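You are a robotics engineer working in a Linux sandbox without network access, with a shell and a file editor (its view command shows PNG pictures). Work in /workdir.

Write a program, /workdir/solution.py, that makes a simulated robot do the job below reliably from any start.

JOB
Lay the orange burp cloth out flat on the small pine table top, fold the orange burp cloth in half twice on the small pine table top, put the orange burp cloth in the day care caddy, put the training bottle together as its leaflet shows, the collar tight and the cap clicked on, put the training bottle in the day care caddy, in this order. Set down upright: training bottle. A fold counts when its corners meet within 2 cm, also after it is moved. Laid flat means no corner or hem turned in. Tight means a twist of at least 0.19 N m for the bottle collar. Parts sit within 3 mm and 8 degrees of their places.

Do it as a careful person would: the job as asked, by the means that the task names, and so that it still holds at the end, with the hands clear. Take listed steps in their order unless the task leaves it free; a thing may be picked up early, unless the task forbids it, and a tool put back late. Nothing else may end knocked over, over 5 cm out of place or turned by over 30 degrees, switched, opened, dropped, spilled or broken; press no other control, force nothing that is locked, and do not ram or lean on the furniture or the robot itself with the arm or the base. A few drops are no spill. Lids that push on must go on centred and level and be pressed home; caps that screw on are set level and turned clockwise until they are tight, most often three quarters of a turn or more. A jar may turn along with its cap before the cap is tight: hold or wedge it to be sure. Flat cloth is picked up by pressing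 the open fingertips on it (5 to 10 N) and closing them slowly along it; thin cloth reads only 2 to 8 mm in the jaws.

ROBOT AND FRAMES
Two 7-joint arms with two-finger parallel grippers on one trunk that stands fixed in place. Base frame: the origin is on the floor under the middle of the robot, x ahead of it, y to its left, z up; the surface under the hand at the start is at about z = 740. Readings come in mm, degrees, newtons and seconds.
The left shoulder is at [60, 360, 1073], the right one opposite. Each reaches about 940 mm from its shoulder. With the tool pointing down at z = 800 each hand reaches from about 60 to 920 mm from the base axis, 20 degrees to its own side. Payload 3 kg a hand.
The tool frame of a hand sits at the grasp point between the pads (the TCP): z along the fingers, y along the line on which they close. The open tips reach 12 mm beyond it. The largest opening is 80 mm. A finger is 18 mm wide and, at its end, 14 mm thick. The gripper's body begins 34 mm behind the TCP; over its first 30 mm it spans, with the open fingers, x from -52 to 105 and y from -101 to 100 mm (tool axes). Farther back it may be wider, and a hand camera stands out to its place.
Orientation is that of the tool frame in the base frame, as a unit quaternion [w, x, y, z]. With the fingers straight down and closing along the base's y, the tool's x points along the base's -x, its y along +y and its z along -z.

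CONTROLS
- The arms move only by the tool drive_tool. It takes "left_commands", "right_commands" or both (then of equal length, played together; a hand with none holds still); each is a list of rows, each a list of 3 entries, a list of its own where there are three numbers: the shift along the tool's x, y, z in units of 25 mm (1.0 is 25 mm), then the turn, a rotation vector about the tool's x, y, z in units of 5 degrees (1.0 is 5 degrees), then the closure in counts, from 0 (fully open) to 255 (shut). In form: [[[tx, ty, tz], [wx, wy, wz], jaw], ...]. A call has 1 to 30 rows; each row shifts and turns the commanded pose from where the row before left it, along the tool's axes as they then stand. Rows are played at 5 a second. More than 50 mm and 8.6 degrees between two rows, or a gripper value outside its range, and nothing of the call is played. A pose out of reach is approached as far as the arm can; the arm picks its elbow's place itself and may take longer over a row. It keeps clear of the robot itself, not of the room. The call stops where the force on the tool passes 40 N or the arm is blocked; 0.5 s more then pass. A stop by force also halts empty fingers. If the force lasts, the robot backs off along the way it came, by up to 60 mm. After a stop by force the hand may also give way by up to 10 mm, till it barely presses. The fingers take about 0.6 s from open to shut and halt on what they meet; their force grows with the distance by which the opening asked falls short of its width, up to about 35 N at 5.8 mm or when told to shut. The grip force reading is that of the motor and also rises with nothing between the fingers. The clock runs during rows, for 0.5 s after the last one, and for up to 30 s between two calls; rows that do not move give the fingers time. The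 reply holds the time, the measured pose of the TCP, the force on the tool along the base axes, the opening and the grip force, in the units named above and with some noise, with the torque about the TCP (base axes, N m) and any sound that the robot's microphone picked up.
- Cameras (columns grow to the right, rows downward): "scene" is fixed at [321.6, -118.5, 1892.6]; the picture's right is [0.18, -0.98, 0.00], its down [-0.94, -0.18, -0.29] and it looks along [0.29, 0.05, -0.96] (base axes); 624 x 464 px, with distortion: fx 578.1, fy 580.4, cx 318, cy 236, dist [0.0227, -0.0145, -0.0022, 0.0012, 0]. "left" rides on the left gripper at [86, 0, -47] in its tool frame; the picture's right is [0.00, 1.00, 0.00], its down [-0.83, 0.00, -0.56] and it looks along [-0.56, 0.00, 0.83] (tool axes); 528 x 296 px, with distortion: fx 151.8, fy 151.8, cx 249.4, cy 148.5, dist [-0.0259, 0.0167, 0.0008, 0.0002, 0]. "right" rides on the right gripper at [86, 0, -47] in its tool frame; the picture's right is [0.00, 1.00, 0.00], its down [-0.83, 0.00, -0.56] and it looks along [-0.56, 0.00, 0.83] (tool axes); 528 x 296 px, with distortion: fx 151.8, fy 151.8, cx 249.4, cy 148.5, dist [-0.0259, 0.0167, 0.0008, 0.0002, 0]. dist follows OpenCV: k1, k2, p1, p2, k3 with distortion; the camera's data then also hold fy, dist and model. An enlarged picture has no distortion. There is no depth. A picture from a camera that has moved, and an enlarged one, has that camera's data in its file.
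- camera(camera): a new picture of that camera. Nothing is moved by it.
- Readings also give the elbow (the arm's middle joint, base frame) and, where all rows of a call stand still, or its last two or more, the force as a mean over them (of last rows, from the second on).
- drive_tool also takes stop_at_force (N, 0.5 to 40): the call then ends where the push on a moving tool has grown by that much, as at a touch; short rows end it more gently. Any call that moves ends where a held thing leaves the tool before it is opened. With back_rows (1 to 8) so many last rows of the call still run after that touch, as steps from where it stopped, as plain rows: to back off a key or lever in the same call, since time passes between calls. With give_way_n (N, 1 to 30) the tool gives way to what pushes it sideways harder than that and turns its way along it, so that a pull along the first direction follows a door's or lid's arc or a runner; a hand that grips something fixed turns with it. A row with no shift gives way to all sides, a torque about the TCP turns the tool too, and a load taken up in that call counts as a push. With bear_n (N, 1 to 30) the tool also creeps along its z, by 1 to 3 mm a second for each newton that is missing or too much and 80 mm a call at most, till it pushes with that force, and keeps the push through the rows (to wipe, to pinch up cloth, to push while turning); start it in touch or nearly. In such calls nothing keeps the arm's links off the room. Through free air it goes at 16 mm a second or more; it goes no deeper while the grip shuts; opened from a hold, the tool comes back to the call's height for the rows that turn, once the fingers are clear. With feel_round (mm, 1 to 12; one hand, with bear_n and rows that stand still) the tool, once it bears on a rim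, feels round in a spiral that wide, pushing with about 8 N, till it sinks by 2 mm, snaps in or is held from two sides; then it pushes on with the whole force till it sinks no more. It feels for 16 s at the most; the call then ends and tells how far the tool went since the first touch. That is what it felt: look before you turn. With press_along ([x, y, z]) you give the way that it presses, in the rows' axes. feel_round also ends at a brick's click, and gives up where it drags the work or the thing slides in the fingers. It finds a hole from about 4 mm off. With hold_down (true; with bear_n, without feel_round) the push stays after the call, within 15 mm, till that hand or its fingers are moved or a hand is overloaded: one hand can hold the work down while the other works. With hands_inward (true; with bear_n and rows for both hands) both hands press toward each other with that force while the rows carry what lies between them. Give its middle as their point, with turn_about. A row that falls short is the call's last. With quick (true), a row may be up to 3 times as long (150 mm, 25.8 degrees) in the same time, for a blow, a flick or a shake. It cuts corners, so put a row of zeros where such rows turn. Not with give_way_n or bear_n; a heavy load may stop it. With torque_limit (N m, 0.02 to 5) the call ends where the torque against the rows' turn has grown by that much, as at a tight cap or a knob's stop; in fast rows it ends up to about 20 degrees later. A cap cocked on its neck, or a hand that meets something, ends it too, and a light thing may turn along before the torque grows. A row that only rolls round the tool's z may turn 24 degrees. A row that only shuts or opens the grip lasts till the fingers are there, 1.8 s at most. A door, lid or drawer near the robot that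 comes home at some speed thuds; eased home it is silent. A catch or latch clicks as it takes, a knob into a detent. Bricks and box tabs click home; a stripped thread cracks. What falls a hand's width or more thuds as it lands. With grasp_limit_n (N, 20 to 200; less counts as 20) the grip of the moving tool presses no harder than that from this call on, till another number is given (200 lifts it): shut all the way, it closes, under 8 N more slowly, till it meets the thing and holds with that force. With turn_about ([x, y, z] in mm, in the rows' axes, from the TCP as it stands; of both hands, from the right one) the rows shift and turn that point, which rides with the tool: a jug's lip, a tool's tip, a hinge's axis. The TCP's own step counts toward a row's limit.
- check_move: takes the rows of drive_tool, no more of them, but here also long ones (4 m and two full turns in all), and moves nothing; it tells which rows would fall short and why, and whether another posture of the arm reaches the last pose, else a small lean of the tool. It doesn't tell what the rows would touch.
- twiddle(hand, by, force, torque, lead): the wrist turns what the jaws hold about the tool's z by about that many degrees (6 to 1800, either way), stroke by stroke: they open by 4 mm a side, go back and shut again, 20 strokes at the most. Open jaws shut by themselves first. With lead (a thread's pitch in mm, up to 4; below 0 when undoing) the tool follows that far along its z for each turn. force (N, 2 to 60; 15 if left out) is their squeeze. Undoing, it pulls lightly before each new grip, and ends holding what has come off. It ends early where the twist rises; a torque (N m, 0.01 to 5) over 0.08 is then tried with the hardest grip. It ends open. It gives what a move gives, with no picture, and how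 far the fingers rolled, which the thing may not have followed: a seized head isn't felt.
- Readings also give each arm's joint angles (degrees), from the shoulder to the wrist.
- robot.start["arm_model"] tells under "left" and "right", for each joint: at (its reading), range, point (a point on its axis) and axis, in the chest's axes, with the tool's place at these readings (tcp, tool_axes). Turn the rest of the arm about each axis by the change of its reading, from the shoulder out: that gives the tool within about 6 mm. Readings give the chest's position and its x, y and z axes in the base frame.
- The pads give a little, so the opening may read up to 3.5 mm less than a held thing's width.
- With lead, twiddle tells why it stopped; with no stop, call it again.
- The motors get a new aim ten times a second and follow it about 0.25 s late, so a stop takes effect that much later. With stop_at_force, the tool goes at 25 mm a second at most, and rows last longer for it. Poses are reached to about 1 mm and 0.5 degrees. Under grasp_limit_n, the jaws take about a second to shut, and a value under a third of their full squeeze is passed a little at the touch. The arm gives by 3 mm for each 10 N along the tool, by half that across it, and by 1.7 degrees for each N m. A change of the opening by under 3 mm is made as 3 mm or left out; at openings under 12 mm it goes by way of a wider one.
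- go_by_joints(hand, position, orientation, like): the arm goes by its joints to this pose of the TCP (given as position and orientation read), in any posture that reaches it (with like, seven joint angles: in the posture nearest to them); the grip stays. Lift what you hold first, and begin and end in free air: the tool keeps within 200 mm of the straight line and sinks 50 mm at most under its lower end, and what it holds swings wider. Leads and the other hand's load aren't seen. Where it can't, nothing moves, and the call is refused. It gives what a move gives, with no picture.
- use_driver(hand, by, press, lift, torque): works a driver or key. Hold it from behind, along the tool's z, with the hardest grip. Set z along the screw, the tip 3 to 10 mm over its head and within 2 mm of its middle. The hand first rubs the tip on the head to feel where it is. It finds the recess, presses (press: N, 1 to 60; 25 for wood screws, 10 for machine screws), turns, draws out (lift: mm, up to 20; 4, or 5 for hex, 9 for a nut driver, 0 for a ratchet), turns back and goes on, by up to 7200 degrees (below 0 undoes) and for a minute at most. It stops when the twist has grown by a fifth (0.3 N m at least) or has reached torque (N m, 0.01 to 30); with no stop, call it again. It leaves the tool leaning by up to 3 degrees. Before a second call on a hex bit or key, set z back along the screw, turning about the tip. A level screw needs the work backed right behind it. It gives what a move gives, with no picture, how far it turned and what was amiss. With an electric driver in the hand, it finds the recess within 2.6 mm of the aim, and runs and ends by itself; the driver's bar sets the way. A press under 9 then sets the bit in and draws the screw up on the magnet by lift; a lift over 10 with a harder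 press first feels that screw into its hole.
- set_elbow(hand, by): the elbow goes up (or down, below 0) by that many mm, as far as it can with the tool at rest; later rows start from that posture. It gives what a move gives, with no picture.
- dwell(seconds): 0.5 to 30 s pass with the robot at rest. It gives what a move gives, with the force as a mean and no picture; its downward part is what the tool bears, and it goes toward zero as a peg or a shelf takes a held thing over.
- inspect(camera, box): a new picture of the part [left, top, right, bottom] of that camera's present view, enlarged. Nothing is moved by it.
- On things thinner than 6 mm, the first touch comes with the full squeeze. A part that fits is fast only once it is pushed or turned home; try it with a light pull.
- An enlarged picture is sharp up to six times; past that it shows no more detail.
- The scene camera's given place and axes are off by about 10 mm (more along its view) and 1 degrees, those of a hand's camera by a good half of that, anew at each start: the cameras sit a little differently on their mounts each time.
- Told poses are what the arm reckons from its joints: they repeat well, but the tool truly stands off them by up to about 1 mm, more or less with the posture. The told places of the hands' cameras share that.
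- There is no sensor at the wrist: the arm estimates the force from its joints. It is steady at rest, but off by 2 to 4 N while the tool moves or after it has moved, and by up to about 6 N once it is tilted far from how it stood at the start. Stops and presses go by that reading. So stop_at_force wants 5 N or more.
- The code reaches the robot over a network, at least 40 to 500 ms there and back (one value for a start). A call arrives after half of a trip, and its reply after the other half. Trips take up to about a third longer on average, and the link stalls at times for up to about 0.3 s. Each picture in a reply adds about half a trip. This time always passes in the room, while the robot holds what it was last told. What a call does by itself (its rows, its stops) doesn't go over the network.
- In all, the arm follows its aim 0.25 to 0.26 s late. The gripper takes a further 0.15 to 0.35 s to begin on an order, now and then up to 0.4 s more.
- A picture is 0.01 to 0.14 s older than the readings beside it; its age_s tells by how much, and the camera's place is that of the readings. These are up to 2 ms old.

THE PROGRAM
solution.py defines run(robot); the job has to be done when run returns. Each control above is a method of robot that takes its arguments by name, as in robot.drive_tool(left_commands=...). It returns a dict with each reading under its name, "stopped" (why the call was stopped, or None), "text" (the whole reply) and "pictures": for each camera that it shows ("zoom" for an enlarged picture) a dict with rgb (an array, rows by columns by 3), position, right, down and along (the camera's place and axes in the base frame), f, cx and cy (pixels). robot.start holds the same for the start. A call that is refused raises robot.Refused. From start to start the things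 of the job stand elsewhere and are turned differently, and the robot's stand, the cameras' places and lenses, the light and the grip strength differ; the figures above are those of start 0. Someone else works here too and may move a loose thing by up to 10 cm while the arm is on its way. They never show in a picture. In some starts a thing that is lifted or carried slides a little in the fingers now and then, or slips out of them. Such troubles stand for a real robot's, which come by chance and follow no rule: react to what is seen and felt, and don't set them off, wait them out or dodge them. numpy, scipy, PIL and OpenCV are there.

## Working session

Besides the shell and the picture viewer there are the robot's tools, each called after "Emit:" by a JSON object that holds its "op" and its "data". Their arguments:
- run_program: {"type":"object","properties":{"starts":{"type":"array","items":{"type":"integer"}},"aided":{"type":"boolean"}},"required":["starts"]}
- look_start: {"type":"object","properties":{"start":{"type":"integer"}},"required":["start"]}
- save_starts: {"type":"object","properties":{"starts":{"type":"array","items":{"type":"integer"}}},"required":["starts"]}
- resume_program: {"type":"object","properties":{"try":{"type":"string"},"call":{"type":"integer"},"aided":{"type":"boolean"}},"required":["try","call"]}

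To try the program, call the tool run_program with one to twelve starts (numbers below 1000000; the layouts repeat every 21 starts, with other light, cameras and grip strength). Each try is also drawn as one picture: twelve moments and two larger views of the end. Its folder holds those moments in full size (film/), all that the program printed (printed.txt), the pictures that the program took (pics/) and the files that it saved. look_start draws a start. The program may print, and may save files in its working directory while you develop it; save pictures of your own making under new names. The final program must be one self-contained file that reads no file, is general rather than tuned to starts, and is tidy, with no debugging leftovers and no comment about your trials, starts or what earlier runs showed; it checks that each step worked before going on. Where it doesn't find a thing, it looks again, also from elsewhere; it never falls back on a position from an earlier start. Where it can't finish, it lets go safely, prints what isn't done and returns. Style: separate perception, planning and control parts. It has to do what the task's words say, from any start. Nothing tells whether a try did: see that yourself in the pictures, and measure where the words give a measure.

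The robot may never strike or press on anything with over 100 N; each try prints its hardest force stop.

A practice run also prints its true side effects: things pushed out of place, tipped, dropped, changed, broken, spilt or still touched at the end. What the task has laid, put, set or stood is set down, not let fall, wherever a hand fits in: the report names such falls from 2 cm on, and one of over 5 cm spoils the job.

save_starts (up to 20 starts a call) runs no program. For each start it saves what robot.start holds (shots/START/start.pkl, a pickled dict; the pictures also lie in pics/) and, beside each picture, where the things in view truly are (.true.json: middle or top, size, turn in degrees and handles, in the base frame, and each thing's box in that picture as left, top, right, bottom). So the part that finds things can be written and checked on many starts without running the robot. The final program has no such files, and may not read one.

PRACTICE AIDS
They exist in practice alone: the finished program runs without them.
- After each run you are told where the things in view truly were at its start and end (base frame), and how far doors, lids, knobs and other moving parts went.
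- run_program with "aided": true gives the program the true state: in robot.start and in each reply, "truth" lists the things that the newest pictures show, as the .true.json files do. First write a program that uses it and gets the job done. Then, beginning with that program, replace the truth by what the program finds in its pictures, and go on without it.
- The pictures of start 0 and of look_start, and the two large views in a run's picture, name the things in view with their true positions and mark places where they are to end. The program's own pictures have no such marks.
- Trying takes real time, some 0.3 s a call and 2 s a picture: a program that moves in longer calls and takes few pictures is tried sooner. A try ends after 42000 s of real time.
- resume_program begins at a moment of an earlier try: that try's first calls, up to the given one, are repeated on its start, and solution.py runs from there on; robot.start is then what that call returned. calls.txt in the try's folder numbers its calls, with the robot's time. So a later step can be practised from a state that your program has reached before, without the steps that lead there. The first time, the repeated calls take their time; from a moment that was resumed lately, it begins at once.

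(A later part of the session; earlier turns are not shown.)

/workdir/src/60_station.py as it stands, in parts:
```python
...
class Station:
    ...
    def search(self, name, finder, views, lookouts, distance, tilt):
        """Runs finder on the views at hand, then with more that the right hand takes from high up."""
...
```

Emit:
{"op": "run_program", "data": {"starts": [264,265,266,267,268,269,270,271,272,273,252,263], "aided": true}}

```text
start 264: the program ran to its end; ended at 1098 s after 677 calls; force stops 0; side effects: none; picture: runs/142_start264/film.png
truly, at the start (base frame, mm): orange burp cloth middle [585.0, -121.0, 751.0], its own corners [[493.0, -222.0, 741.0], [731.0, -282.0, 746.0], [679.0, -16.0, 741.0], [439.0, 41.0, 742.0]], 61% lying open; small pine table top top [710.0, -132.0, 740.0], turned 90.0 degrees; day caddy top [570.0, -445.0, 744.0], turned -90.0 degrees; training bottle middle [559.0, 125.0, 789.0], turned -122.0 degrees; name band middle [785.0, 65.0, 749.0], turned -173.0 degrees; handle ring middle [436.0, 135.0, 757.0], turned 164.0 degrees; air vent middle [631.0, 283.0, 751.0], turned -68.0 degrees; bottle nipple middle [504.0, 237.0, 758.0], turned 50.0 degrees; bottle collar middle [869.0, 213.0, 752.0], turned -157.0 degrees; travel cap middle [679.0, 85.0, 761.0], turned 44.0 degrees; day care caddy middle [570.0, -445.0, 770.0], turned -90.0 degrees; chocolate chip blondie middle [610.0, 433.0, 754.0], turned -93.0 degrees; lemon bar middle [500.0, 433.0, 754.0], turned -89.0 degrees
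truly, at the end (base frame, mm): orange burp cloth middle [588.0, -444.0, 747.0], its own corners [[487.0, -382.0, 746.0], [487.0, -383.0, 745.0], [508.0, -392.0, 748.0], [497.0, -387.0, 747.0]], 28% lying open; small pine table top top [710.0, -132.0, 740.0], turned 90.0 degrees; day caddy top [570.0, -445.0, 744.0], turned -90.0 degrees; training bottle middle [446.0, -448.0, 793.0], turned 136.0 degrees; name band middle [446.0, -448.0, 758.0], turned 42.0 degrees; handle ring middle [446.0, -448.0, 839.0], turned -1.0 degrees; bottle collar middle [446.0, -448.0, 842.0], turned 45.0 degrees; travel cap middle [446.0, -448.0, 870.0], turned 12.0 degrees; lemon bar middle [500.0, 433.0, 754.0], turned -89.0 degrees; day care caddy middle [570.0, -445.0, 770.0], turned -90.0 degrees; fudge brownie middle [500.0, 508.0, 754.0], turned -87.0 degrees; small baking sheet middle [555.0, 470.0, 746.0], turned -90.0 degrees; chocolate chip blondie middle [610.0, 433.0, 754.0], turned -93.0 degrees; raspberry bar middle [610.0, 508.0, 754.0], turned -91.0 degrees
truly, parts that move: brown pizza box inner wall turns from 90 (shut) to 0 (open) degrees: -0 at the start, -0 to -0 on the way, -0 at the end
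The job is done.

start 265: the program ran to its end; ended at 988 s after 623 calls; force stops 1, the hardest at 40 N; side effects: none; picture: runs/142_start265/film.png
truly, at the start (base frame, mm): orange burp cloth middle [556.0, -43.0, 751.0], its own corners [[452.0, -134.0, 744.0], [684.0, -219.0, 746.0], [660.0, 51.0, 741.0], [428.0, 133.0, 742.0]], 60% lying open; small pine table top top [710.0, -32.0, 740.0], turned 90.0 degrees; day caddy top [570.0, -345.0, 744.0], turned -90.0 degrees; training bottle middle [569.0, 264.0, 789.0], turned -131.0 degrees; name band middle [652.0, 155.0, 749.0], turned -127.0 degrees; handle ring middle [458.0, 305.0, 757.0], turned -78.0 degrees; air vent middle [766.0, 267.0, 751.0], turned -74.0 degrees; bottle nipple middle [493.0, 175.0, 758.0], turned -95.0 degrees; bottle collar middle [600.0, 369.0, 752.0], turned 12.0 degrees; travel cap middle [763.0, 345.0, 761.0], turned -23.0 degrees; lemon bar middle [500.0, 533.0, 754.0], turned -89.0 degrees; chocolate chip blondie middle [610.0, 533.0, 754.0], turned -93.0 degrees; day care caddy middle [570.0, -345.0, 770.0], turned -90.0 degrees; small baking sheet middle [555.0, 570.0, 746.0], turned -90.0 degrees; fudge brownie middle [500.0, 608.0, 754.0], turned -87.0 degrees; raspberry bar middle [610.0, 608.0, 754.0], turned -91.0 degrees
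truly, at the end (base frame, mm): orange burp cloth middle [582.0, -344.0, 747.0], its own corners [[492.0, -284.0, 745.0], [490.0, -287.0, 745.0], [497.0, -284.0, 748.0], [482.0, -282.0, 747.0]], 27% lying open; small pine table top top [710.0, -32.0, 740.0], turned 90.0 degrees; day caddy top [570.0, -345.0, 744.0], turned -90.0 degrees; training bottle middle [443.0, -294.0, 793.0], turned 115.0 degrees; name band middle [443.0, -293.0, 758.0], turned 15.0 degrees; handle ring middle [443.0, -294.0, 839.0], turned -176.0 degrees; bottle nipple middle [443.0, -294.0, 863.0], turned 154.0 degrees; bottle collar middle [443.0, -294.0, 842.0], turned 104.0 degrees; travel cap middle [443.0, -294.0, 870.0], turned -83.0 degrees; day care caddy middle [570.0, -345.0, 770.0], turned -90.0 degrees; lemon bar middle [500.0, 533.0, 754.0], turned -89.0 degrees; fudge brownie middle [500.0, 608.0, 754.0], turned -87.0 degrees; chocolate chip blondie middle [610.0, 533.0, 754.0], turned -93.0 degrees; small baking sheet middle [555.0, 570.0, 746.0], turned -90.0 degrees
The job is done.

start 266: the program ran to its end; ended at 434 s after 234 calls; force stops 0; side effects: none; picture: runs/142_start266/film.png
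truly, at the start (base frame, mm): orange burp cloth middle [629.0, -56.0, 751.0], its own corners [[536.0, -158.0, 741.0], [773.0, -219.0, 746.0], [724.0, 48.0, 741.0], [485.0, 107.0, 742.0]], 61% lying open; small pine table top top [710.0, -82.0, 740.0], turned 90.0 degrees; day caddy top [570.0, -395.0, 744.0], turned -90.0 degrees; training bottle middle [846.0, 275.0, 789.0], turned 49.0 degrees; name band middle [564.0, 142.0, 749.0], turned 95.0 degrees; handle ring middle [457.0, 260.0, 757.0], turned -81.0 degrees; air vent middle [542.0, 219.0, 751.0], turned -109.0 degrees; bottle nipple middle [411.0, 132.0, 758.0], turned -76.0 degrees; bottle collar middle [728.0, 118.0, 752.0], turned 86.0 degrees; travel cap middle [735.0, 286.0, 761.0], turned 0.0 degrees; day care caddy middle [570.0, -395.0, 770.0], turned -90.0 degrees; bottle leaflet middle [881.0, -146.0, 873.0], turned -92.0 degrees
truly, at the end (base frame, mm): orange burp cloth middle [543.0, -65.0, 741.0], its own corners [[407.0, -249.0, 741.0], [674.0, -256.0, 741.0], [681.0, 107.0, 741.0], [404.0, 124.0, 741.0]], 96% lying open; small pine table top top [710.0, -82.0, 740.0], turned 90.0 degrees; day caddy top [570.0, -395.0, 744.0], turned -90.0 degrees; training bottle middle [846.0, 275.0, 789.0], turned 49.0 degrees; name band middle [586.0, 310.0, 749.0], turned -117.0 degrees; handle ring middle [457.0, 260.0, 757.0], turned -81.0 degrees; air vent middle [542.0, 219.0, 751.0], turned -109.0 degrees; bottle nipple middle [625.0, 220.0, 758.0], turned -77.0 degrees; bottle collar middle [728.0, 118.0, 752.0], turned 86.0 degrees; travel cap middle [735.0, 286.0, 761.0], turned 0.0 degrees; day care caddy middle [570.0, -395.0, 770.0], turned -90.0 degrees; lemon bar middle [500.0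, 483.0, 754.0], turned -89.0 degrees; fudge brownie middle [500.0, 558.0, 754.0], turned -87.0 degrees; small baking sheet middle [555.0, 520.0, 746.0], turned -90.0 degrees; chocolate chip blondie middle [610.0, 483.0, 754.0], turned -93.0 degrees; raspberry bar middle [610.0, 558.0, 754.0], turned -91.0 degrees
Stopped: the cloth did not come to lie flat.
Not done: lay the cloth out flat; fold the cloth in half twice; put the cloth in the caddy; put the bottle together; put the bottle in the caddy.

start 267: the program ran to its end; ended at 815 s after 479 calls; force stops 0; side effects: none; picture: runs/142_start267/film.png
truly, at the start (base frame, mm): orange burp cloth middle [606.0, -102.0, 751.0], its own corners [[505.0, -196.0, 741.0], [737.0, -275.0, 746.0], [709.0, -6.0, 741.0], [475.0, 71.0, 742.0]], 59% lying open; small pine table top top [760.0, -82.0, 740.0], turned 90.0 degrees; day caddy top [620.0, -395.0, 744.0], turned -90.0 degrees; training bottle middle [621.0, 231.0, 789.0], turned 8.0 degrees; name band middle [774.0, 111.0, 749.0], turned 20.0 degrees; handle ring middle [487.0, 285.0, 757.0], turned -90.0 degrees; air vent middle [473.0, 146.0, 751.0], turned 128.0 degrees; bottle nipple middle [608.0, 148.0, 758.0], turned 151.0 degrees; bottle collar middle [636.0, 323.0, 752.0], turned -114.0 degrees; travel cap middle [807.0, 231.0, 761.0], turned -62.0 degrees; day care caddy middle [620.0, -395.0, 770.0], turned -90.0 degrees; bottle leaflet middle [960.0, -11.0, 873.0], turned -90.0 degrees
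truly, at the end (base frame, mm): orange burp cloth middle [631.0, -393.0, 747.0], its own corners [[542.0, -334.0, 745.0], [539.0, -336.0, 745.0], [544.0, -336.0, 748.0], [534.0, -330.0, 748.0]], 27% lying open; small pine table top top [760.0, -82.0, 740.0], turned 90.0 degrees; day caddy top [620.0, -395.0, 744.0], turned -90.0 degrees; training bottle middle [590.0, -1.0, 789.0], turned -32.0 degrees; name band middle [591.0, 0.0, 754.0], turned -126.0 degrees; handle ring middle [591.0, -1.0, 835.0], turned -122.0 degrees; air vent middle [590.0, -1.0, 839.0], turned 89.0 degrees; bottle nipple middle [590.0, -1.0, 859.0], turned 116.0 degrees; bottle collar middle [590.0, -1.0, 838.0], turned 45.0 degrees; travel cap middle [873.0, 304.0, 761.0], turned -71.0 degrees; day care caddy middle [620.0, -395.0, 770.0], turned -90.0 degrees; lemon bar middle [550.0, 483.0, 754.0], turned -89.0 degrees; fudge brownie middle [550.0, 558.0, 754.0], turned -87.0 degrees; small baking sheet middle [605.0, 520.0, 746.0], turned -90.0 degrees; chocolate chip blondie middle [660.0, 483.0, 754.0], turned -93.0 degrees
Stopped: the cap cannot be reached.
Not done: put the bottle together; put the bottle in the caddy.

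start 268: the program ran to its end; ended at 937 s after 601 calls; force stops 0; side effects: none; picture: runs/142_start268/film.png
truly, at the start (base frame, mm): orange burp cloth middle [563.0, -112.0, 751.0], its own corners [[468.0, -212.0, 741.0], [704.0, -277.0, 746.0], [660.0, -10.0, 741.0], [422.0, 53.0, 742.0]], 60% lying open; small pine table top top [710.0, -82.0, 740.0], turned 90.0 degrees; day caddy top [570.0, -395.0, 744.0], turned -90.0 degrees; training bottle middle [642.0, 142.0, 789.0], turned -60.0 degrees; name band middle [778.0, 101.0, 749.0], turned 35.0 degrees; handle ring middle [475.0, 240.0, 757.0], turned 166.0 degrees; air vent middle [464.0, 346.0, 751.0], turned 78.0 degrees; bottle nipple middle [476.0, 145.0, 758.0], turned 165.0 degrees; bottle collar middle [590.0, 269.0, 752.0], turned 18.0 degrees; travel cap middle [753.0, 310.0, 761.0], turned 30.0 degrees; day care caddy middle [570.0, -395.0, 770.0], turned -90.0 degrees; lemon bar middle [500.0, 483.0, 754.0], turned -89.0 degrees; chocolate chip blondie middle [610.0, 483.0, 754.0], turned -93.0 degrees; small baking sheet middle [555.0, 520.0, 746.0], turned -90.0 degrees; fudge brownie middle [500.0, 558.0, 754.0], turned -87.0 degrees; raspberry bar middle [610.0, 558.0, 754.0], turned -91.0 degrees
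truly, at the end (base frame, mm): orange burp cloth middle [588.0, -393.0, 746.0], its own corners [[492.0, -328.0, 745.0], [492.0, -331.0, 745.0], [501.0, -339.0, 748.0], [498.0, -331.0, 746.0]], 27% lying open; small pine table top top [710.0, -82.0, 740.0], turned 90.0 degrees; day caddy top [570.0, -395.0, 744.0], turned -90.0 degrees; training bottle middle [446.0, -397.0, 793.0], turned -177.0 degrees; name band middle [446.0, -397.0, 758.0], turned -133.0 degrees; handle ring middle [446.0, -397.0, 839.0], turned -2.0 degrees; bottle nipple middle [446.0, -397.0, 863.0], turned 54.0 degrees; bottle collar middle [446.0, -397.0, 842.0], turned 36.0 degrees; travel cap middle [446.0, -397.0, 870.0], turned -50.0 degrees; day care caddy middle [570.0, -395.0, 770.0], turned -90.0 degrees; lemon bar middle [500.0, 483.0, 754.0], turned -89.0 degrees; fudge brownie middle [500.0, 558.0, 754.0], turned -87.0 degrees; small baking sheet middle [555.0, 520.0, 746.0], turned -90.0 degrees; chocolate chip blondie middle [610.0, 483.0, 754.0], turned -93.0 degrees; raspberry bar middle [610.0, 558.0, 754.0], turned -91.0 degrees
truly, parts that move: brown pizza box front wall turns from 90 (shut) to 0 (open) degrees: -0 at the start, -0 to -0 on the way, -0 at the end; brown pizza box right front ear turns from 90 (shut) to 0 (open) degrees: -0 at the start, -0 to -0 on the way, -0 at the end
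The job is done.

start 269: the program ran to its end; ended at 894 s after 581 calls; force stops 0; side effects: none; picture: runs/142_start269/film.png
truly, at the start (base frame, mm): orange burp cloth middle [599.0, -58.0, 751.0], its own corners [[517.0, -168.0, 741.0], [760.0, -204.0, 746.0], [682.0, 55.0, 741.0], [438.0, 88.0, 742.0]], 60% lying open; small pine table top top [710.0, -32.0, 740.0], turned 90.0 degrees; day caddy top [570.0, -345.0, 744.0], turned -90.0 degrees; training bottle middle [622.0, 214.0, 789.0], turned 67.0 degrees; name band middle [742.0, 233.0, 749.0], turned -68.0 degrees; handle ring middle [391.0, 377.0, 757.0], turned 31.0 degrees; air vent middle [411.0, 252.0, 751.0], turned -122.0 degrees; bottle nipple middle [876.0, 249.0, 758.0], turned -173.0 degrees; bottle collar middle [511.0, 201.0, 752.0], turned 62.0 degrees; travel cap middle [571.0, 375.0, 761.0], turned 60.0 degrees; day care caddy middle [570.0, -345.0, 770.0], turned -90.0 degrees; lemon bar middle [500.0, 533.0, 754.0], turned -89.0 degrees; bottle leaflet middle [899.0, -71.0, 873.0], turned -85.0 degrees; chocolate chip blondie middle [610.0, 533.0, 754.0], turned -93.0 degrees
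truly, at the end (base frame, mm): orange burp cloth middle [583.0, -344.0, 746.0], its own corners [[486.0, -287.0, 746.0], [486.0, -289.0, 745.0], [499.0, -287.0, 754.0], [492.0, -280.0, 750.0]], 27% lying open; small pine table top top [710.0, -32.0, 740.0], turned 90.0 degrees; day caddy top [570.0, -345.0, 744.0], turned -90.0 degrees; training bottle middle [444.0, -345.0, 793.0], turned -7.0 degrees; name band middle [444.0, -345.0, 758.0], turned -126.0 degrees; handle ring middle [444.0, -345.0, 839.0], turned -177.0 degrees; bottle collar middle [444.0, -345.0, 842.0], turned -36.0 degrees; travel cap middle [444.0, -345.0, 870.0], turned 27.0 degrees; day care caddy middle [570.0, -345.0, 770.0], turned -90.0 degrees; lemon bar middle [500.0, 533.0, 754.0], turned -89.0 degrees; fudge brownie middle [500.0, 608.0, 754.0], turned -87.0 degrees; chocolate chip blondie middle [610.0, 533.0, 754.0], turned -93.0 degrees; small baking sheet middle [555.0, 570.0, 746.0], turned -90.0 degrees
The job is done.

start 270: the program ran to its end; ended at 994 s after 638 calls; force stops 0; side effects: none; picture: runs/142_start270/film.png
truly, at the start (base frame, mm): orange burp cloth middle [413.0, -72.0, 751.0], its own corners [[318.0, -171.0, 741.0], [557.0, -235.0, 745.0], [509.0, 31.0, 741.0], [269.0, 91.0, 742.0]], 60% lying open; small pine table top top [610.0, -82.0, 740.0], turned 90.0 degrees; day caddy top [470.0, -395.0, 744.0], turned -90.0 degrees; training bottle middle [541.0, 211.0, 789.0], turned -7.0 degrees; name band middle [765.0, 264.0, 749.0], turned -86.0 degrees; handle ring middle [308.0, 289.0, 757.0], turned 73.0 degrees; air vent middle [415.0, 147.0, 751.0], turned 150.0 degrees; bottle nipple middle [642.0, 163.0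, 758.0], turned -101.0 degrees; bottle collar middle [315.0, 158.0, 752.0], turned -32.0 degrees; travel cap middle [793.0, 166.0, 761.0], turned 102.0 degrees; bottle leaflet middle [794.0, -157.0, 873.0], turned -96.0 degrees; chocolate chip blondie middle [510.0, 483.0, 754.0], turned -93.0 degrees; lemon bar middle [400.0, 483.0, 754.0], turned -89.0 degrees; day care caddy middle [470.0, -395.0, 770.0], turned -90.0 degrees; small baking sheet middle [455.0, 520.0, 746.0], turned -90.0 degrees; raspberry bar middle [510.0, 558.0, 754.0], turned -91.0 degrees
truly, at the end (base frame, mm): orange burp cloth middle [488.0, -392.0, 747.0], its own corners [[397.0, -332.0, 745.0], [396.0, -333.0, 745.0], [394.0, -340.0, 748.0], [390.0, -334.0, 748.0]], 28% lying open; small pine table top top [610.0, -82.0, 740.0], turned 90.0 degrees; day caddy top [470.0, -395.0, 744.0], turned -90.0 degrees; training bottle middle [347.0, -399.0, 793.0], turned -67.0 degrees; name band middle [347.0, -398.0, 758.0], turned -156.0 degrees; handle ring middle [347.0, -399.0, 839.0], turned -178.0 degrees; bottle collar middle [347.0, -399.0, 842.0], turned -112.0 degrees; travel cap middle [347.0, -399.0, 869.0], turned 80.0 degrees; lemon bar middle [400.0, 483.0, 754.0], turned -89.0 degrees; day care caddy middle [470.0, -395.0, 770.0], turned -90.0 degrees; chocolate chip blondie middle [510.0, 483.0, 754.0], turned -93.0 degrees; small baking sheet middle [455.0, 520.0, 746.0], turned -90.0 degrees; fudge brownie middle [400.0, 558.0, 754.0], turned -87.0 degrees; bottle leaflet middle [794.0, -157.0, 873.0], turned -96.0 degrees; raspberry bar middle [510.0, 558.0, 754.0], turned -91.0 degrees
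truly, parts that move: brown pizza box inner wall turns from 90 (shut) to 0 (open) degrees: -0 at the start, -0 to -0 on the way, -0 at the end
The job is done.

start 271: the program ran to its end; ended at 950 s after 541 calls; force stops 0; side effects: none; picture: runs/142_start271/film.png
truly, at the start (base frame, mm): orange burp cloth middle [588.0, -47.0, 751.0], its own corners [[495.0, -147.0, 741.0], [732.0, -209.0, 746.0], [683.0, 58.0, 741.0], [444.0, 117.0, 743.0]], 60% lying open; small pine table top top [710.0, -83.0, 740.0], turned 90.0 degrees; day caddy top [570.0, -395.0, 744.0], turned -90.0 degrees; training bottle middle [528.0, 190.0, 789.0], turned -166.0 degrees; name band middle [654.0, 95.0, 749.0], turned 82.0 degrees; handle ring middle [398.0, 199.0, 757.0], turned -121.0 degrees; air vent middle [493.0, 342.0, 751.0], turned -48.0 degrees; bottle nipple middle [623.0, 209.0, 758.0], turned -128.0 degrees; bottle collar middle [608.0, 298.0, 752.0], turned 83.0 degrees; travel cap middle [765.0, 359.0, 761.0], turned 167.0 degrees; chocolate chip blondie middle [610.0, 483.0, 754.0], turned -93.0 degrees; day care caddy middle [570.0, -395.0, 770.0], turned -90.0 degrees; lemon bar middle [500.0, 483.0, 754.0], turned -89.0 degrees; small baking sheet middle [555.0, 520.0, 746.0], turned -90.0 degrees
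truly, at the end (base frame, mm): orange burp cloth middle [581.0, -392.0, 747.0], its own corners [[490.0, -326.0, 745.0], [489.0, -329.0, 745.0], [499.0, -332.0, 749.0], [483.0, -331.0, 746.0]], 26% lying open; small pine table top top [710.0, -83.0, 740.0], turned 90.0 degrees; day caddy top [570.0, -395.0, 744.0], turned -90.0 degrees; training bottle middle [444.0, -398.0, 793.0], turned 91.0 degrees; name band middle [444.0, -397.0, 758.0], turned 6.0 degrees; handle ring middle [444.0, -398.0, 839.0], turned 175.0 degrees; bottle nipple middle [444.0, -398.0, 863.0], turned 126.0 degrees; bottle collar middle [444.0, -398.0, 842.0], turned -91.0 degrees; travel cap middle [444.0, -398.0, 869.0], turned 108.0 degrees; day care caddy middle [570.0, -395.0, 770.0], turned -90.0 degrees; lemon bar middle [500.0, 483.0, 754.0], turned -89.0 degrees; fudge brownie middle [500.0, 558.0, 754.0], turned -87.0 degrees; small baking sheet middle [555.0, 520.0, 746.0], turned -90.0 degrees; chocolate chip blondie middle [610.0, 483.0, 754.0], turned -93.0 degrees; raspberry bar middle [610.0, 558.0, 754.0], turned -91.0 degrees
truly, parts that move: brown pizza box inner wall turns from 90 (shut) to 0 (open) degrees: -0 at the start, -0 to -0 on the way, -0 at the end; brown pizza box wall top turns from 90 (shut) to 0 (open) degrees: -0 at the start, -0 to -0 on the way, -0 at the end
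The job is done.

start 272: the program ran to its end; ended at 1007 s after 535 calls; force stops 0; side effects: none; picture: runs/142_start272/film.png
truly, at the start (base frame, mm): orange burp cloth middle [495.0, -150.0, 751.0], its own corners [[394.0, -243.0, 741.0], [629.0, -320.0, 744.0], [597.0, -52.0, 741.0], [361.0, 22.0, 742.0]], 61% lying open; small pine table top top [660.0, -133.0, 740.0], turned 90.0 degrees; day caddy top [520.0, -445.0, 744.0], turned -90.0 degrees; training bottle middle [531.0, 114.0, 789.0], turned 40.0 degrees; name band middle [636.0, 301.0, 749.0], turned -3.0 degrees; handle ring middle [411.0, 173.0, 757.0], turned 125.0 degrees; air vent middle [464.0, 328.0, 751.0], turned 31.0 degrees; bottle nipple middle [535.0, 222.0, 758.0], turned 61.0 degrees; bottle collar middle [640.0, 193.0, 752.0], turned 113.0 degrees; travel cap middle [796.0, 252.0, 761.0], turned 17.0 degrees; chocolate chip blondie middle [560.0, 432.0, 754.0], turned -93.0 degrees; day care caddy middle [520.0, -445.0, 770.0], turned -90.0 degrees; lemon bar middle [450.0, 432.0, 754.0], turned -89.0 degrees; bottle leaflet middle [848.0, -187.0, 873.0], turned -99.0 degrees; small baking sheet middle [505.0, 470.0, 746.0], turned -90.0 degrees; raspberry bar middle [560.0, 507.0, 754.0], turned -91.0 degrees
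truly, at the end (base frame, mm): orange burp cloth middle [532.0, -442.0, 747.0], its own corners [[445.0, -373.0, 745.0], [442.0, -377.0, 745.0], [450.0, -381.0, 749.0], [435.0, -380.0, 747.0]], 26% lying open; small pine table top top [660.0, -133.0, 740.0], turned 90.0 degrees; day caddy top [520.0, -445.0, 744.0], turned -90.0 degrees; training bottle middle [395.0, -448.0, 793.0], turned -48.0 degrees; name band middle [395.0, -448.0, 758.0], turned 88.0 degrees; handle ring middle [395.0, -447.0, 839.0], turned -2.0 degrees; bottle collar middle [395.0, -448.0, 842.0], turned -17.0 degrees; travel cap middle [395.0, -448.0, 869.0], turned -41.0 degrees; lemon bar middle [450.0, 432.0, 754.0], turned -89.0 degrees; day care caddy middle [520.0, -445.0, 770.0], turned -90.0 degrees; fudge brownie middle [450.0, 507.0, 754.0], turned -87.0 degrees; small baking sheet middle [505.0, 470.0, 746.0], turned -90.0 degrees; chocolate chip blondie middle [560.0, 432.0, 754.0], turned -93.0 degrees; raspberry bar middle [560.0, 507.0, 754.0], turned -91.0 degrees; bottle leaflet middle [848.0, -187.0, 873.0], turned -99.0 degrees; brown pizza box inner wall middle [510.0, 641.0, 741.0], turned to -0.0 degrees (shut 90.0, open 0.0)
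truly, parts that move: brown pizza box inner wall turns from 90 (shut) to 0 (open) degrees: -0 at the start, -0 to -0 on the way, -0 at the end
The job is done.

start 273: the program ran to its end; ended at 810 s after 536 calls; force stops 0; side effects: none; picture: runs/142_start273/film.png
truly, at the start (base frame, mm): orange burp cloth middle [529.0, -68.0, 751.0], its own corners [[441.0, -174.0, 741.0], [679.0, -225.0, 745.0], [620.0, 39.0, 741.0], [379.0, 89.0, 742.0]], 60% lying open; small pine table top top [710.0, -82.0, 740.0], turned 90.0 degrees; day caddy top [570.0, -395.0, 744.0], turned -90.0 degrees; training bottle middle [588.0, 118.0, 789.0], turned 34.0 degrees; name band middle [740.0, 122.0, 749.0], turned 53.0 degrees; handle ring middle [458.0, 172.0, 757.0], turned 69.0 degrees; air vent middle [418.0, 339.0, 751.0], turned -42.0 degrees; bottle nipple middle [567.0, 296.0, 758.0], turned 58.0 degrees; bottle collar middle [659.0, 233.0, 752.0], turned 110.0 degrees; travel cap middle [829.0, 279.0, 761.0], turned -152.0 degrees; lemon bar middle [500.0, 483.0, 754.0], turned -89.0 degrees; chocolate chip blondie middle [610.0, 483.0, 754.0], turned -93.0 degrees; small baking sheet middle [555.0, 520.0, 746.0], turned -90.0 degrees; day care caddy middle [570.0, -395.0, 770.0], turned -90.0 degrees; fudge brownie middle [500.0, 558.0, 754.0], turned -87.0 degrees; raspberry bar middle [610.0, 558.0, 754.0], turned -91.0 degrees
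truly, at the end (base frame, mm): orange burp cloth middle [585.0, -393.0, 747.0], its own corners [[498.0, -324.0, 745.0], [498.0, -328.0, 745.0], [504.0, -330.0, 749.0], [488.0, -329.0, 745.0]], 28% lying open; small pine table top top [710.0, -82.0, 740.0], turned 90.0 degrees; day caddy top [570.0, -395.0, 744.0], turned -90.0 degrees; training bottle middle [445.0, -396.0, 793.0], turned 112.0 degrees; name band middle [446.0, -396.0, 758.0], turned 86.0 degrees; handle ring middle [445.0, -396.0, 839.0], turned 177.0 degrees; bottle collar middle [445.0, -396.0, 842.0], turned 165.0 degrees; travel cap middle [445.0, -396.0, 869.0], turned 99.0 degrees; day care caddy middle [570.0, -395.0, 770.0], turned -90.0 degrees; lemon bar middle [500.0, 483.0, 754.0], turned -89.0 degrees; fudge brownie middle [500.0, 558.0, 754.0], turned -87.0 degrees; small baking sheet middle [555.0, 520.0, 746.0], turned -90.0 degrees; chocolate chip blondie middle [610.0, 483.0, 754.0], turned -93.0 degrees; raspberry bar middle [610.0, 558.0, 754.0], turned -91.0 degrees
The job is done.

start 252: the program ran to its end; ended at 934 s after 619 calls; force stops 0; side effects: none; picture: runs/142_start252/film.png
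truly, at the start (base frame, mm): orange burp cloth middle [529.0, -68.0, 751.0], its own corners [[441.0, -174.0, 741.0], [679.0, -225.0, 745.0], [620.0, 39.0, 741.0], [379.0, 89.0, 742.0]], 60% lying open; small pine table top top [710.0, -82.0, 740.0], turned 90.0 degrees; day caddy top [570.0, -395.0, 744.0], turned -90.0 degrees; training bottle middle [588.0, 118.0, 789.0], turned 34.0 degrees; name band middle [740.0, 122.0, 749.0], turned 53.0 degrees; handle ring middle [458.0, 172.0, 757.0], turned 69.0 degrees; air vent middle [418.0, 339.0, 751.0], turned -42.0 degrees; bottle nipple middle [567.0, 296.0, 758.0], turned 58.0 degrees; bottle collar middle [659.0, 233.0, 752.0], turned 110.0 degrees; travel cap middle [829.0, 279.0, 761.0], turned -152.0 degrees; day care caddy middle [570.0, -395.0, 770.0], turned -90.0 degrees; chocolate chip blondie middle [610.0, 483.0, 754.0], turned -93.0 degrees; lemon bar middle [500.0, 483.0, 754.0], turned -89.0 degrees; small baking sheet middle [555.0, 520.0, 746.0], turned -90.0 degrees
truly, at the end (base frame, mm): orange burp cloth middle [570.0, -395.0, 747.0], its own corners [[469.0, -341.0, 746.0], [469.0, -341.0, 745.0], [536.0, -343.0, 767.0], [477.0, -337.0, 752.0]], 26% lying open; small pine table top top [710.0, -82.0, 740.0], turned 90.0 degrees; day caddy top [570.0, -395.0, 744.0], turned -90.0 degrees; training bottle middle [443.0, -396.0, 793.0], turned -68.0 degrees; name band middle [443.0, -396.0, 758.0], turned -94.0 degrees; handle ring middle [442.0, -397.0, 839.0], turned -4.0 degrees; bottle collar middle [443.0, -396.0, 842.0], turned -16.0 degrees; travel cap middle [443.0, -396.0, 870.0], turned 141.0 degrees; day care caddy middle [570.0, -395.0, 770.0], turned -90.0 degrees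; lemon bar middle [500.0, 483.0, 754.0], turned -89.0 degrees; fudge brownie middle [500.0, 558.0, 754.0], turned -87.0 degrees; small baking sheet middle [555.0, 520.0, 746.0], turned -90.0 degrees; chocolate chip blondie middle [610.0, 483.0, 754.0], turned -93.0 degrees; raspberry bar middle [610.0, 558.0, 754.0], turned -91.0 degrees
truly, parts that move: brown pizza box inner wall turns from 90 (shut) to 0 (open) degrees: -0 at the start, -0 to -0 on the way, -0 at the end; brown pizza box wall top turns from 90 (shut) to 0 (open) degrees: -0 at the start, -0 to -0 on the way, -0 at the end
The job is done.

start 263: the program ran to its end; ended at 470 s after 312 calls; force stops 0; side effects: none; picture: runs/142_start263/film.png
truly, at the start (base frame, mm): orange burp cloth middle [462.0, -102.0, 751.0], its own corners [[378.0, -211.0, 741.0], [620.0, -252.0, 746.0], [548.0, 9.0, 741.0], [304.0, 48.0, 742.0]], 61% lying open; small pine table top top [610.0, -83.0, 740.0], turned 90.0 degrees; day caddy top [470.0, -395.0, 744.0], turned -90.0 degrees; training bottle middle [324.0, 375.0, 789.0], turned -84.0 degrees; name band middle [615.0, 84.0, 749.0], turned -51.0 degrees; handle ring middle [320.0, 224.0, 757.0], turned 69.0 degrees; air vent middle [414.0, 267.0, 751.0], turned 94.0 degrees; bottle nipple middle [486.0, 169.0, 758.0], turned -80.0 degrees; bottle collar middle [491.0, 271.0, 752.0], turned 68.0 degrees; travel cap middle [630.0, 255.0, 761.0], turned -152.0 degrees; bottle leaflet middle [813.0, -129.0, 873.0], turned -88.0 degrees; day care caddy middle [470.0, -395.0, 770.0], turned -90.0 degrees; chocolate chip blondie middle [510.0, 483.0, 754.0], turned -93.0 degrees
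truly, at the end (base frame, mm): orange burp cloth middle [506.0, -322.0, 764.0], its own corners [[402.0, -340.0, 757.0], [387.0, -345.0, 745.0], [583.0, -253.0, 755.0], [571.0, -193.0, 742.0]], 31% lying open; small pine table top top [610.0, -83.0, 740.0], turned 90.0 degrees; day caddy top [470.0, -395.0, 744.0], turned -90.0 degrees; training bottle middle [324.0, 375.0, 789.0], turned -84.0 degrees; name band middle [736.0, 237.0, 749.0], turned -143.0 degrees; handle ring middle [320.0, 224.0, 757.0], turned 69.0 degrees; air vent middle [414.0, 267.0, 751.0], turned 94.0 degrees; bottle nipple middle [486.0, 169.0, 758.0], turned -80.0 degrees; bottle collar middle [491.0, 271.0, 752.0], turned 68.0 degrees; travel cap middle [630.0, 255.0, 761.0], turned -152.0 degrees; day care caddy middle [470.0, -395.0, 770.0], turned -90.0 degrees; lemon bar middle [400.0, 483.0, 754.0], turned -89.0 degrees; chocolate chip blondie middle [510.0, 483.0, 754.0], turned -93.0 degrees; small baking sheet middle [455.0, 520.0, 746.0], turned -90.0 degrees; fudge brownie middle [400.0, 558.0, 754.0], turned -87.0 degrees; raspberry bar middle [510.0, 558.0, 754.0], turned -91.0 degrees
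Stopped: the cloth does not lie in the caddy.
Not done: put the cloth in the caddy; put the bottle together; put the bottle in the caddy.
```

```bash
cd /workdir && for s in 263 252 264; do sed -n '/KEEP flat/,/KEEP packed\|let_go/p' runs/142_start$s/steps.log | grep -Ev "press |KEEP|can_follow|find_front|find_hem|find_caddy" | sed -E 's/find_cloth \[[^]]*\] (\[[^]]*\]|450.00) (750.00 )?-> /C /; s/ \[\[[^T]*TRUE/ T/' | cut -c1-190; echo; done
```

```text
167 pinch 48.00 -> True
168 find_halves [521.9 104.2 752.9 -90.2  -0.   -0.2] 0.00 -> (114.75 119.09)
168 pinched_evenly left 0.00 -> True
169 find_halves [ 520.2 -230.9  755.2   90.1   -0.2   15.6] 0.00 -> (113.16 119.01)
169 pinched_evenly right 0.00 -> True
188 C 0.496 Box[536.6 -57. ][142.2 383.7]0.6 T [[474,-251,742],[475,-251,741],[476,126,741],[470,125,741]] top 757 0.51 gaps [1, 6, 377]
188 fold_once -> None
206 C 0.499 Box[427.6 -60.2][387.1 142.1]2.1 T [[625,-118,742],[625,-118,741],[252,-128,741],[253,-135,741]] top 757 0.51 gaps [1, 7, 373]
224 C 0.498 Box[419.  -59.9][387.  140.5]0.2 T [[614,-126,741],[615,-126,741],[242,-123,741],[244,-130,740]] top 756 0.51 gaps [1, 7, 373]
228 turn_to_edge 90.00 14.00 -> 12.10
238 scoop 250.16 -73.06 -> [257.7 -73.1 745. ]
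248 C 0.256 Box[529.5 -59. ][190.1 143. ]1.1 T [[626,-128,742],[626,-128,741],[615,-119,744],[619,-126,743]] top 756 0.28 gaps [1, 8, 15]
248 fold_again -> None
274 C 0.256 Box[326.6 -60.5][190.7 143.1]1.8 T [[231,6,735],[230,6,734],[240,-4,743],[236,4,742]] top 756 0.26 gaps [1, 9, 17]
277 turn_to_edge 180.00 19.50 -> 17.70
287 scoop 249.88 -46.51 -> [257.4 -46.5 745. ]
300 C None TRUE [[402,-340,757],[387,-345,745],[583,-253,755],[571,-193,742]] top 809 0.31 gaps [20, 63, 239]
303 C None TRUE [[402,-340,757],[387,-345,745],[583,-253,755],[571,-193,742]] top 809 0.31 gaps [20, 63, 239]
306 C None TRUE [[402,-340,757],[387,-345,745],[583,-253,755],[571,-193,742]] top 809 0.31 gaps [20, 63, 239]
306 ! pack the cloth does not lie in the caddy
306 > let_go

155 pinch 48.00 -> True
156 find_halves [535.4 105.7 753.7 -89.4   0.1  -0.1] 0.67 -> (115.43 121.80)
156 pinched_evenly left 0.00 -> True
157 find_halves [ 538.4 -231.5  756.    90.5   -0.2   15.9] 0.67 -> (115.23 120.57)
157 pinched_evenly right 0.00 -> True
175 C 0.505 Box[550.3 -57.7][144.2 383.6]1.3 T [[490,-253,742],[493,-253,741],[485,124,741],[480,124,741]] top 756 0.52 gaps [3, 5, 377]
175 fold_once -> None
193 C 0.507 Box[ 526.7 -102.3][385.7 149.6]-1.8 T [[719,-170,742],[719,-168,741],[341,-156,741],[342,-162,741]] top 755 0.5 gaps [2, 6, 378]
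211 C 0.507 Box[ 524.3 -107.5][382.8 150.8]-3.0 T [[713,-179,742],[713,-177,741],[336,-158,740],[336,-163,740]] top 755 0.52 gaps [2, 5, 378]
230 C 0.505 Box[ 521. -109.][384. 148.]-1.8 T [[712,-179,742],[712,-177,741],[337,-164,740],[337,-170,740]] top 756 0.52 gaps [2, 6, 375]
234 turn_to_edge 90.00 14.00 -> 12.10
240 scoop 350.01 -115.42 -> [ 357.5 -115.4  745. ]
250 C 0.261 Box[ 624.  -117.4][192.9 145.2]3.6 T [[725,-179,742],[725,-177,741],[707,-178,745],[717,-182,744]] top 757 0.27 gaps [2, 11, 18]
250 fold_again -> None
276 C 0.255 Box[ 421.3 -111.9][188.9 144.2]-2.2 T [[329,-40,734],[329,-42,733],[344,-43,745],[336,-38,743]] top 757 0.26 gaps [2, 10, 19]
293 C 0.255 Box[ 421.7 -110.6][188. 143.]0.0 T [[327,-44,732],[327,-46,731],[341,-47,745],[333,-42,742]] top 757 0.27 gaps [2, 10, 20]
312 C 0.256 Box[ 422.3 -111. ][190. 143.]0.0 T [[327,-45,733],[327,-46,732],[342,-47,745],[334,-42,742]] top 757 0.26 gaps [1, 10, 20]
315 turn_to_edge 180.00 19.50 -> 22.30
321 scoop 350.32 -93.50 -> [357.8 -93.5 745. ]
335 C 0.252 Box[ 570.2 -398.6][188.8 144.5]6.0 T [[469,-341,746],[469,-341,745],[536,-343,767],[477,-337,752]] top 776 0.26 gaps [1, 61, 71]
335 pack -> None

185 pinch 48.00 -> True
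186 find_halves [538.9  54.9 754.1 -90.1  -0.2  -7.6] 0.34 -> (113.72 118.14)
186 pinched_evenly left 0.00 -> True
187 find_halves [ 541.3 -283.4  755.3   90.4   -0.3   16. ] 0.34 -> (112.63 119.43)
187 pinched_evenly right 0.00 -> True
205 C 0.500 Box[ 555.  -108.7][142.  384.7]0.6 T [[492,-303,741],[495,-304,741],[495,73,741],[486,73,741]] top 758 0.5 gaps [3, 9, 377]
205 fold_once -> None
223 C 0.503 Box[ 527.6 -110. ][390.6 142.1]2.7 T [[726,-166,742],[726,-164,741],[354,-180,741],[354,-190,741]] top 758 0.51 gaps [2, 10, 373]
241 C 0.503 Box[ 519.5 -110.5][392.  143.1]0.3 T [[715,-174,742],[716,-172,741],[346,-173,741],[346,-182,740]] top 757 0.52 gaps [2, 9, 370]
260 C 0.504 Box[ 518.1 -110. ][391.  143.1]0.4 T [[713,-174,742],[714,-172,741],[344,-172,741],[343,-182,740]] top 757 0.52 gaps [2, 10, 371]
264 turn_to_edge 90.00 14.00 -> 13.00
270 scoop 350.48 -126.57 -> [ 358.  -126.6  745. ]
280 C 0.264 Box[ 629.5 -110.7][194.9 146.1]2.5 T [[730,-177,742],[731,-175,741],[708,-165,744],[719,-172,744]] top 758 0.27 gaps [2, 13, 25]
280 fold_again -> None
306 C 0.263 Box[ 425.4 -112. ][193.3 149.2]-1.0 T [[330,-38,736],[329,-39,734],[349,-52,744],[340,-44,743]] top 757 0.26 gaps [2, 12, 26]
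309 turn_to_edge 180.00 19.50 -> 20.90
315 scoop 350.07 -91.06 -> [357.6 -91.1 745. ]
329 C 0.257 Box[ 587.  -446.4][190.8 145.5]3.6 T [[487,-382,746],[487,-383,745],[508,-392,748],[497,-387,747]] top 762 0.28 gaps [1, 12, 23]
329 pack -> None
```

```bash
cd /workdir && for s in "263 (28[2-9]|29[0-7])" "252 (31[89]|32[0-9]|33[0-2])"; do set -- $s; grep -E "^$2 " runs/142_start$1/calls.log | sed -E 's/ E\[.*joints allow.*\]"//' | cut -c1-150; echo; done; ls runs/142_start263/pics | tail -8 | tr '\n' ' '; python - <<'E'
from PIL import Image
import glob,re
def near(s,call):
    n=sum(1 for l in open(f'runs/142_start{s}/calls.txt') if int(l.split()[0])<=call and re.search('inspect|camera',l))
    fs=[f for f in sorted(glob.glob(f'runs/142_start{s}/pics/*.png')) if '/000' not in f]; return fs[n-1]
W=Image.new('RGB',(1800,680))
for i,(s,c) in enumerate([(263,274),(263,300),(252,312),(252,335),(264,280),(264,260)]):
    im=Image.open(near(s,c)); im=im.resize((600,338)); W.paste(im,(i%3*600,i//3*340))
W.save('view/a.png')
E
```

```text
282 None check_move  
283 424.4 drive_tool  r[1] [245.2, -46.4, 843.8] F[-2.3, 2.8, -0.4] Tz-0.17 w80.1 g0.1]
284 None check_move  
285 426.0 drive_tool  r[4] [244.0, -46.7, 764.5] F[-3.2, 1.0, -1.0] Tz0.15 w80.1 g0.0]
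286 429.8 drive_tool {'stop_at_force': 12.0} r[14] [291.9, -46.4, 769.4] F[-3.4, -0.3, -0.9] Tz0.06 w80.1 g0.0]
287 432.6 drive_tool {'grasp_limit_n': 200} r[10] [253.4, -45.8, 757.8] F[0.8, 0.2, 2.4] Tz0.12 w2.4 g7.1]
288 437.4 drive_tool  r[21] [408.8, -45.5, 1005.7] F[-0.7, 1.0, -3.2] Tz-0.18 w2.4 g6.8]
289 438.6 go_by_joints {'hand': 'right'} r[0] [408.6, -45.4, 1005.9] F[-1.4, 1.1, -2.2] Tz-0.01 w2.4 g7.4 E[88, -338, 1397] J[45, -8, -2, 138, 0, 50, 
290 442.4 drive_tool  r[16] [603.3, -382.6, 1009.9] F[-2.9, 1.4, -1.2] Tz0.03 w2.4 g7.5]
291 443.9 go_by_joints {'hand': 'right'} r[0] [603.4, -382.2, 1009.8] F[-1.3, 2.1, -1.2] Tz-0.13 w2.4 g7.1 E[159, -361, 1383] J[9, 3, -12, 124, 1, 52,
292 450.3 drive_tool  r[29] [428.0, -382.1, 771.4] F[-2.8, 1.4, 1.1] Tz0.18 w2.4 g7.1]
293 451.9 drive_tool  r[1] [427.7, -381.9, 771.1] F[-2.8, 0.3, -1.6] Tz0.06 w43.8 g0.0]
294 453.7 drive_tool  r[6] [388.7, -381.0, 769.9] F[0.3, -0.5, -3.9] Tz0.05 w43.8 g0.1]
295 454.7 drive_tool  r[2] [388.5, -381.1, 780.0] F[-0.2, -0.4, -3.0] Tz-0.09 w43.8 g0.0]
296 456.3 drive_tool  r[5] [388.8, -380.7, 919.9] F[-0.2, 1.6, -1.9] Tz0.13 w43.8 g0.1]
297 457.6 drive_tool  r[1] [389.2, -380.5, 950.3] F[-1.1, 0.1, -1.8] Tz-0.16 w79.8 g0.1]

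318 None check_move  
319 464.7 drive_tool  r[4] [342.5, -92.6, 767.7] F[-1.7, 2.4, 0.2] Tz-0.15 w80.0 g0.0]
320 469.0 drive_tool {'stop_at_force': 12.0} r[17] [388.7, -93.9, 772.9] F[-2.2, 1.5, 0.3] Tz-0.2 w80.0 g0.1]
321 471.9 drive_tool {'grasp_limit_n': 200} r[10] [353.0, -93.1, 758.3] F[0.2, 1.6, 6.7] Tz-0.31 w3.6 g42.7]
322 476.7 drive_tool  r[21] [509.4, -94.3, 1004.3] F[0.4, 0.2, 0.1] Tz-0.09 w3.1 g43.0]
323 478.2 go_by_joints {'hand': 'right'} r[0] [509.1, -94.2, 1004.0] F[0.3, 0.2, 0.1] Tz-0.1 w3.1 g43.2 E[133, -318, 1388] J[5, 0, 26, 129, 0, 51, -59
324 481.6 drive_tool  r[14] [703.1, -381.6, 1010.3] F[0.0, 1.0, -0.2] Tz-0.08 w3.1 g43.2]
325 482.9 go_by_joints {'hand': 'right'} r[0] [703.0, -381.6, 1010.9] F[0.2, 0.3, 0.1] Tz0.0 w3.1 g42.5 E[243, -360, 1344] J[2, 19, -4, 102, 2, 59, -9
326 489.2 drive_tool  r[29] [533.5, -381.4, 772.6] F[2.0, -1.3, 8.8] Tz-0.11 w3.1 g42.9]
327 491.4 drive_tool  r[1] [533.3, -381.5, 773.7] F[0.6, 0.2, 0.6] Tz0.01 w44.5 g0.0]
328 493.4 drive_tool  r[7] [489.9, -380.9, 766.2] F[0.8, 0.0, 1.8] Tz-0.1 w43.5 g0.1]
329 494.3 drive_tool  r[2] [490.0, -380.9, 776.0] F[-0.3, 0.5, 0.7] Tz-0.11 w43.5 g0.1]
330 495.9 drive_tool  r[5] [489.3, -380.8, 916.6] F[1.2, 0.5, 0.7] Tz-0.22 w43.5 g0.1]
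331 497.2 drive_tool  r[1] [489.3, -380.5, 949.5] F[0.1, -0.7, 0.6] Tz-0.08 w79.6 g0.1]
332 498.6 drive_tool  r[4] [618.0, -335.6, 950.8] F[1.7, 0.0, 0.8] Tz-0.21 w79.6 g0.1]

316_zoom.json 316_zoom.png 341_zoom.json 341_zoom.png 344_zoom.json 344_zoom.png 347_zoom.json 347_zoom.png 
```

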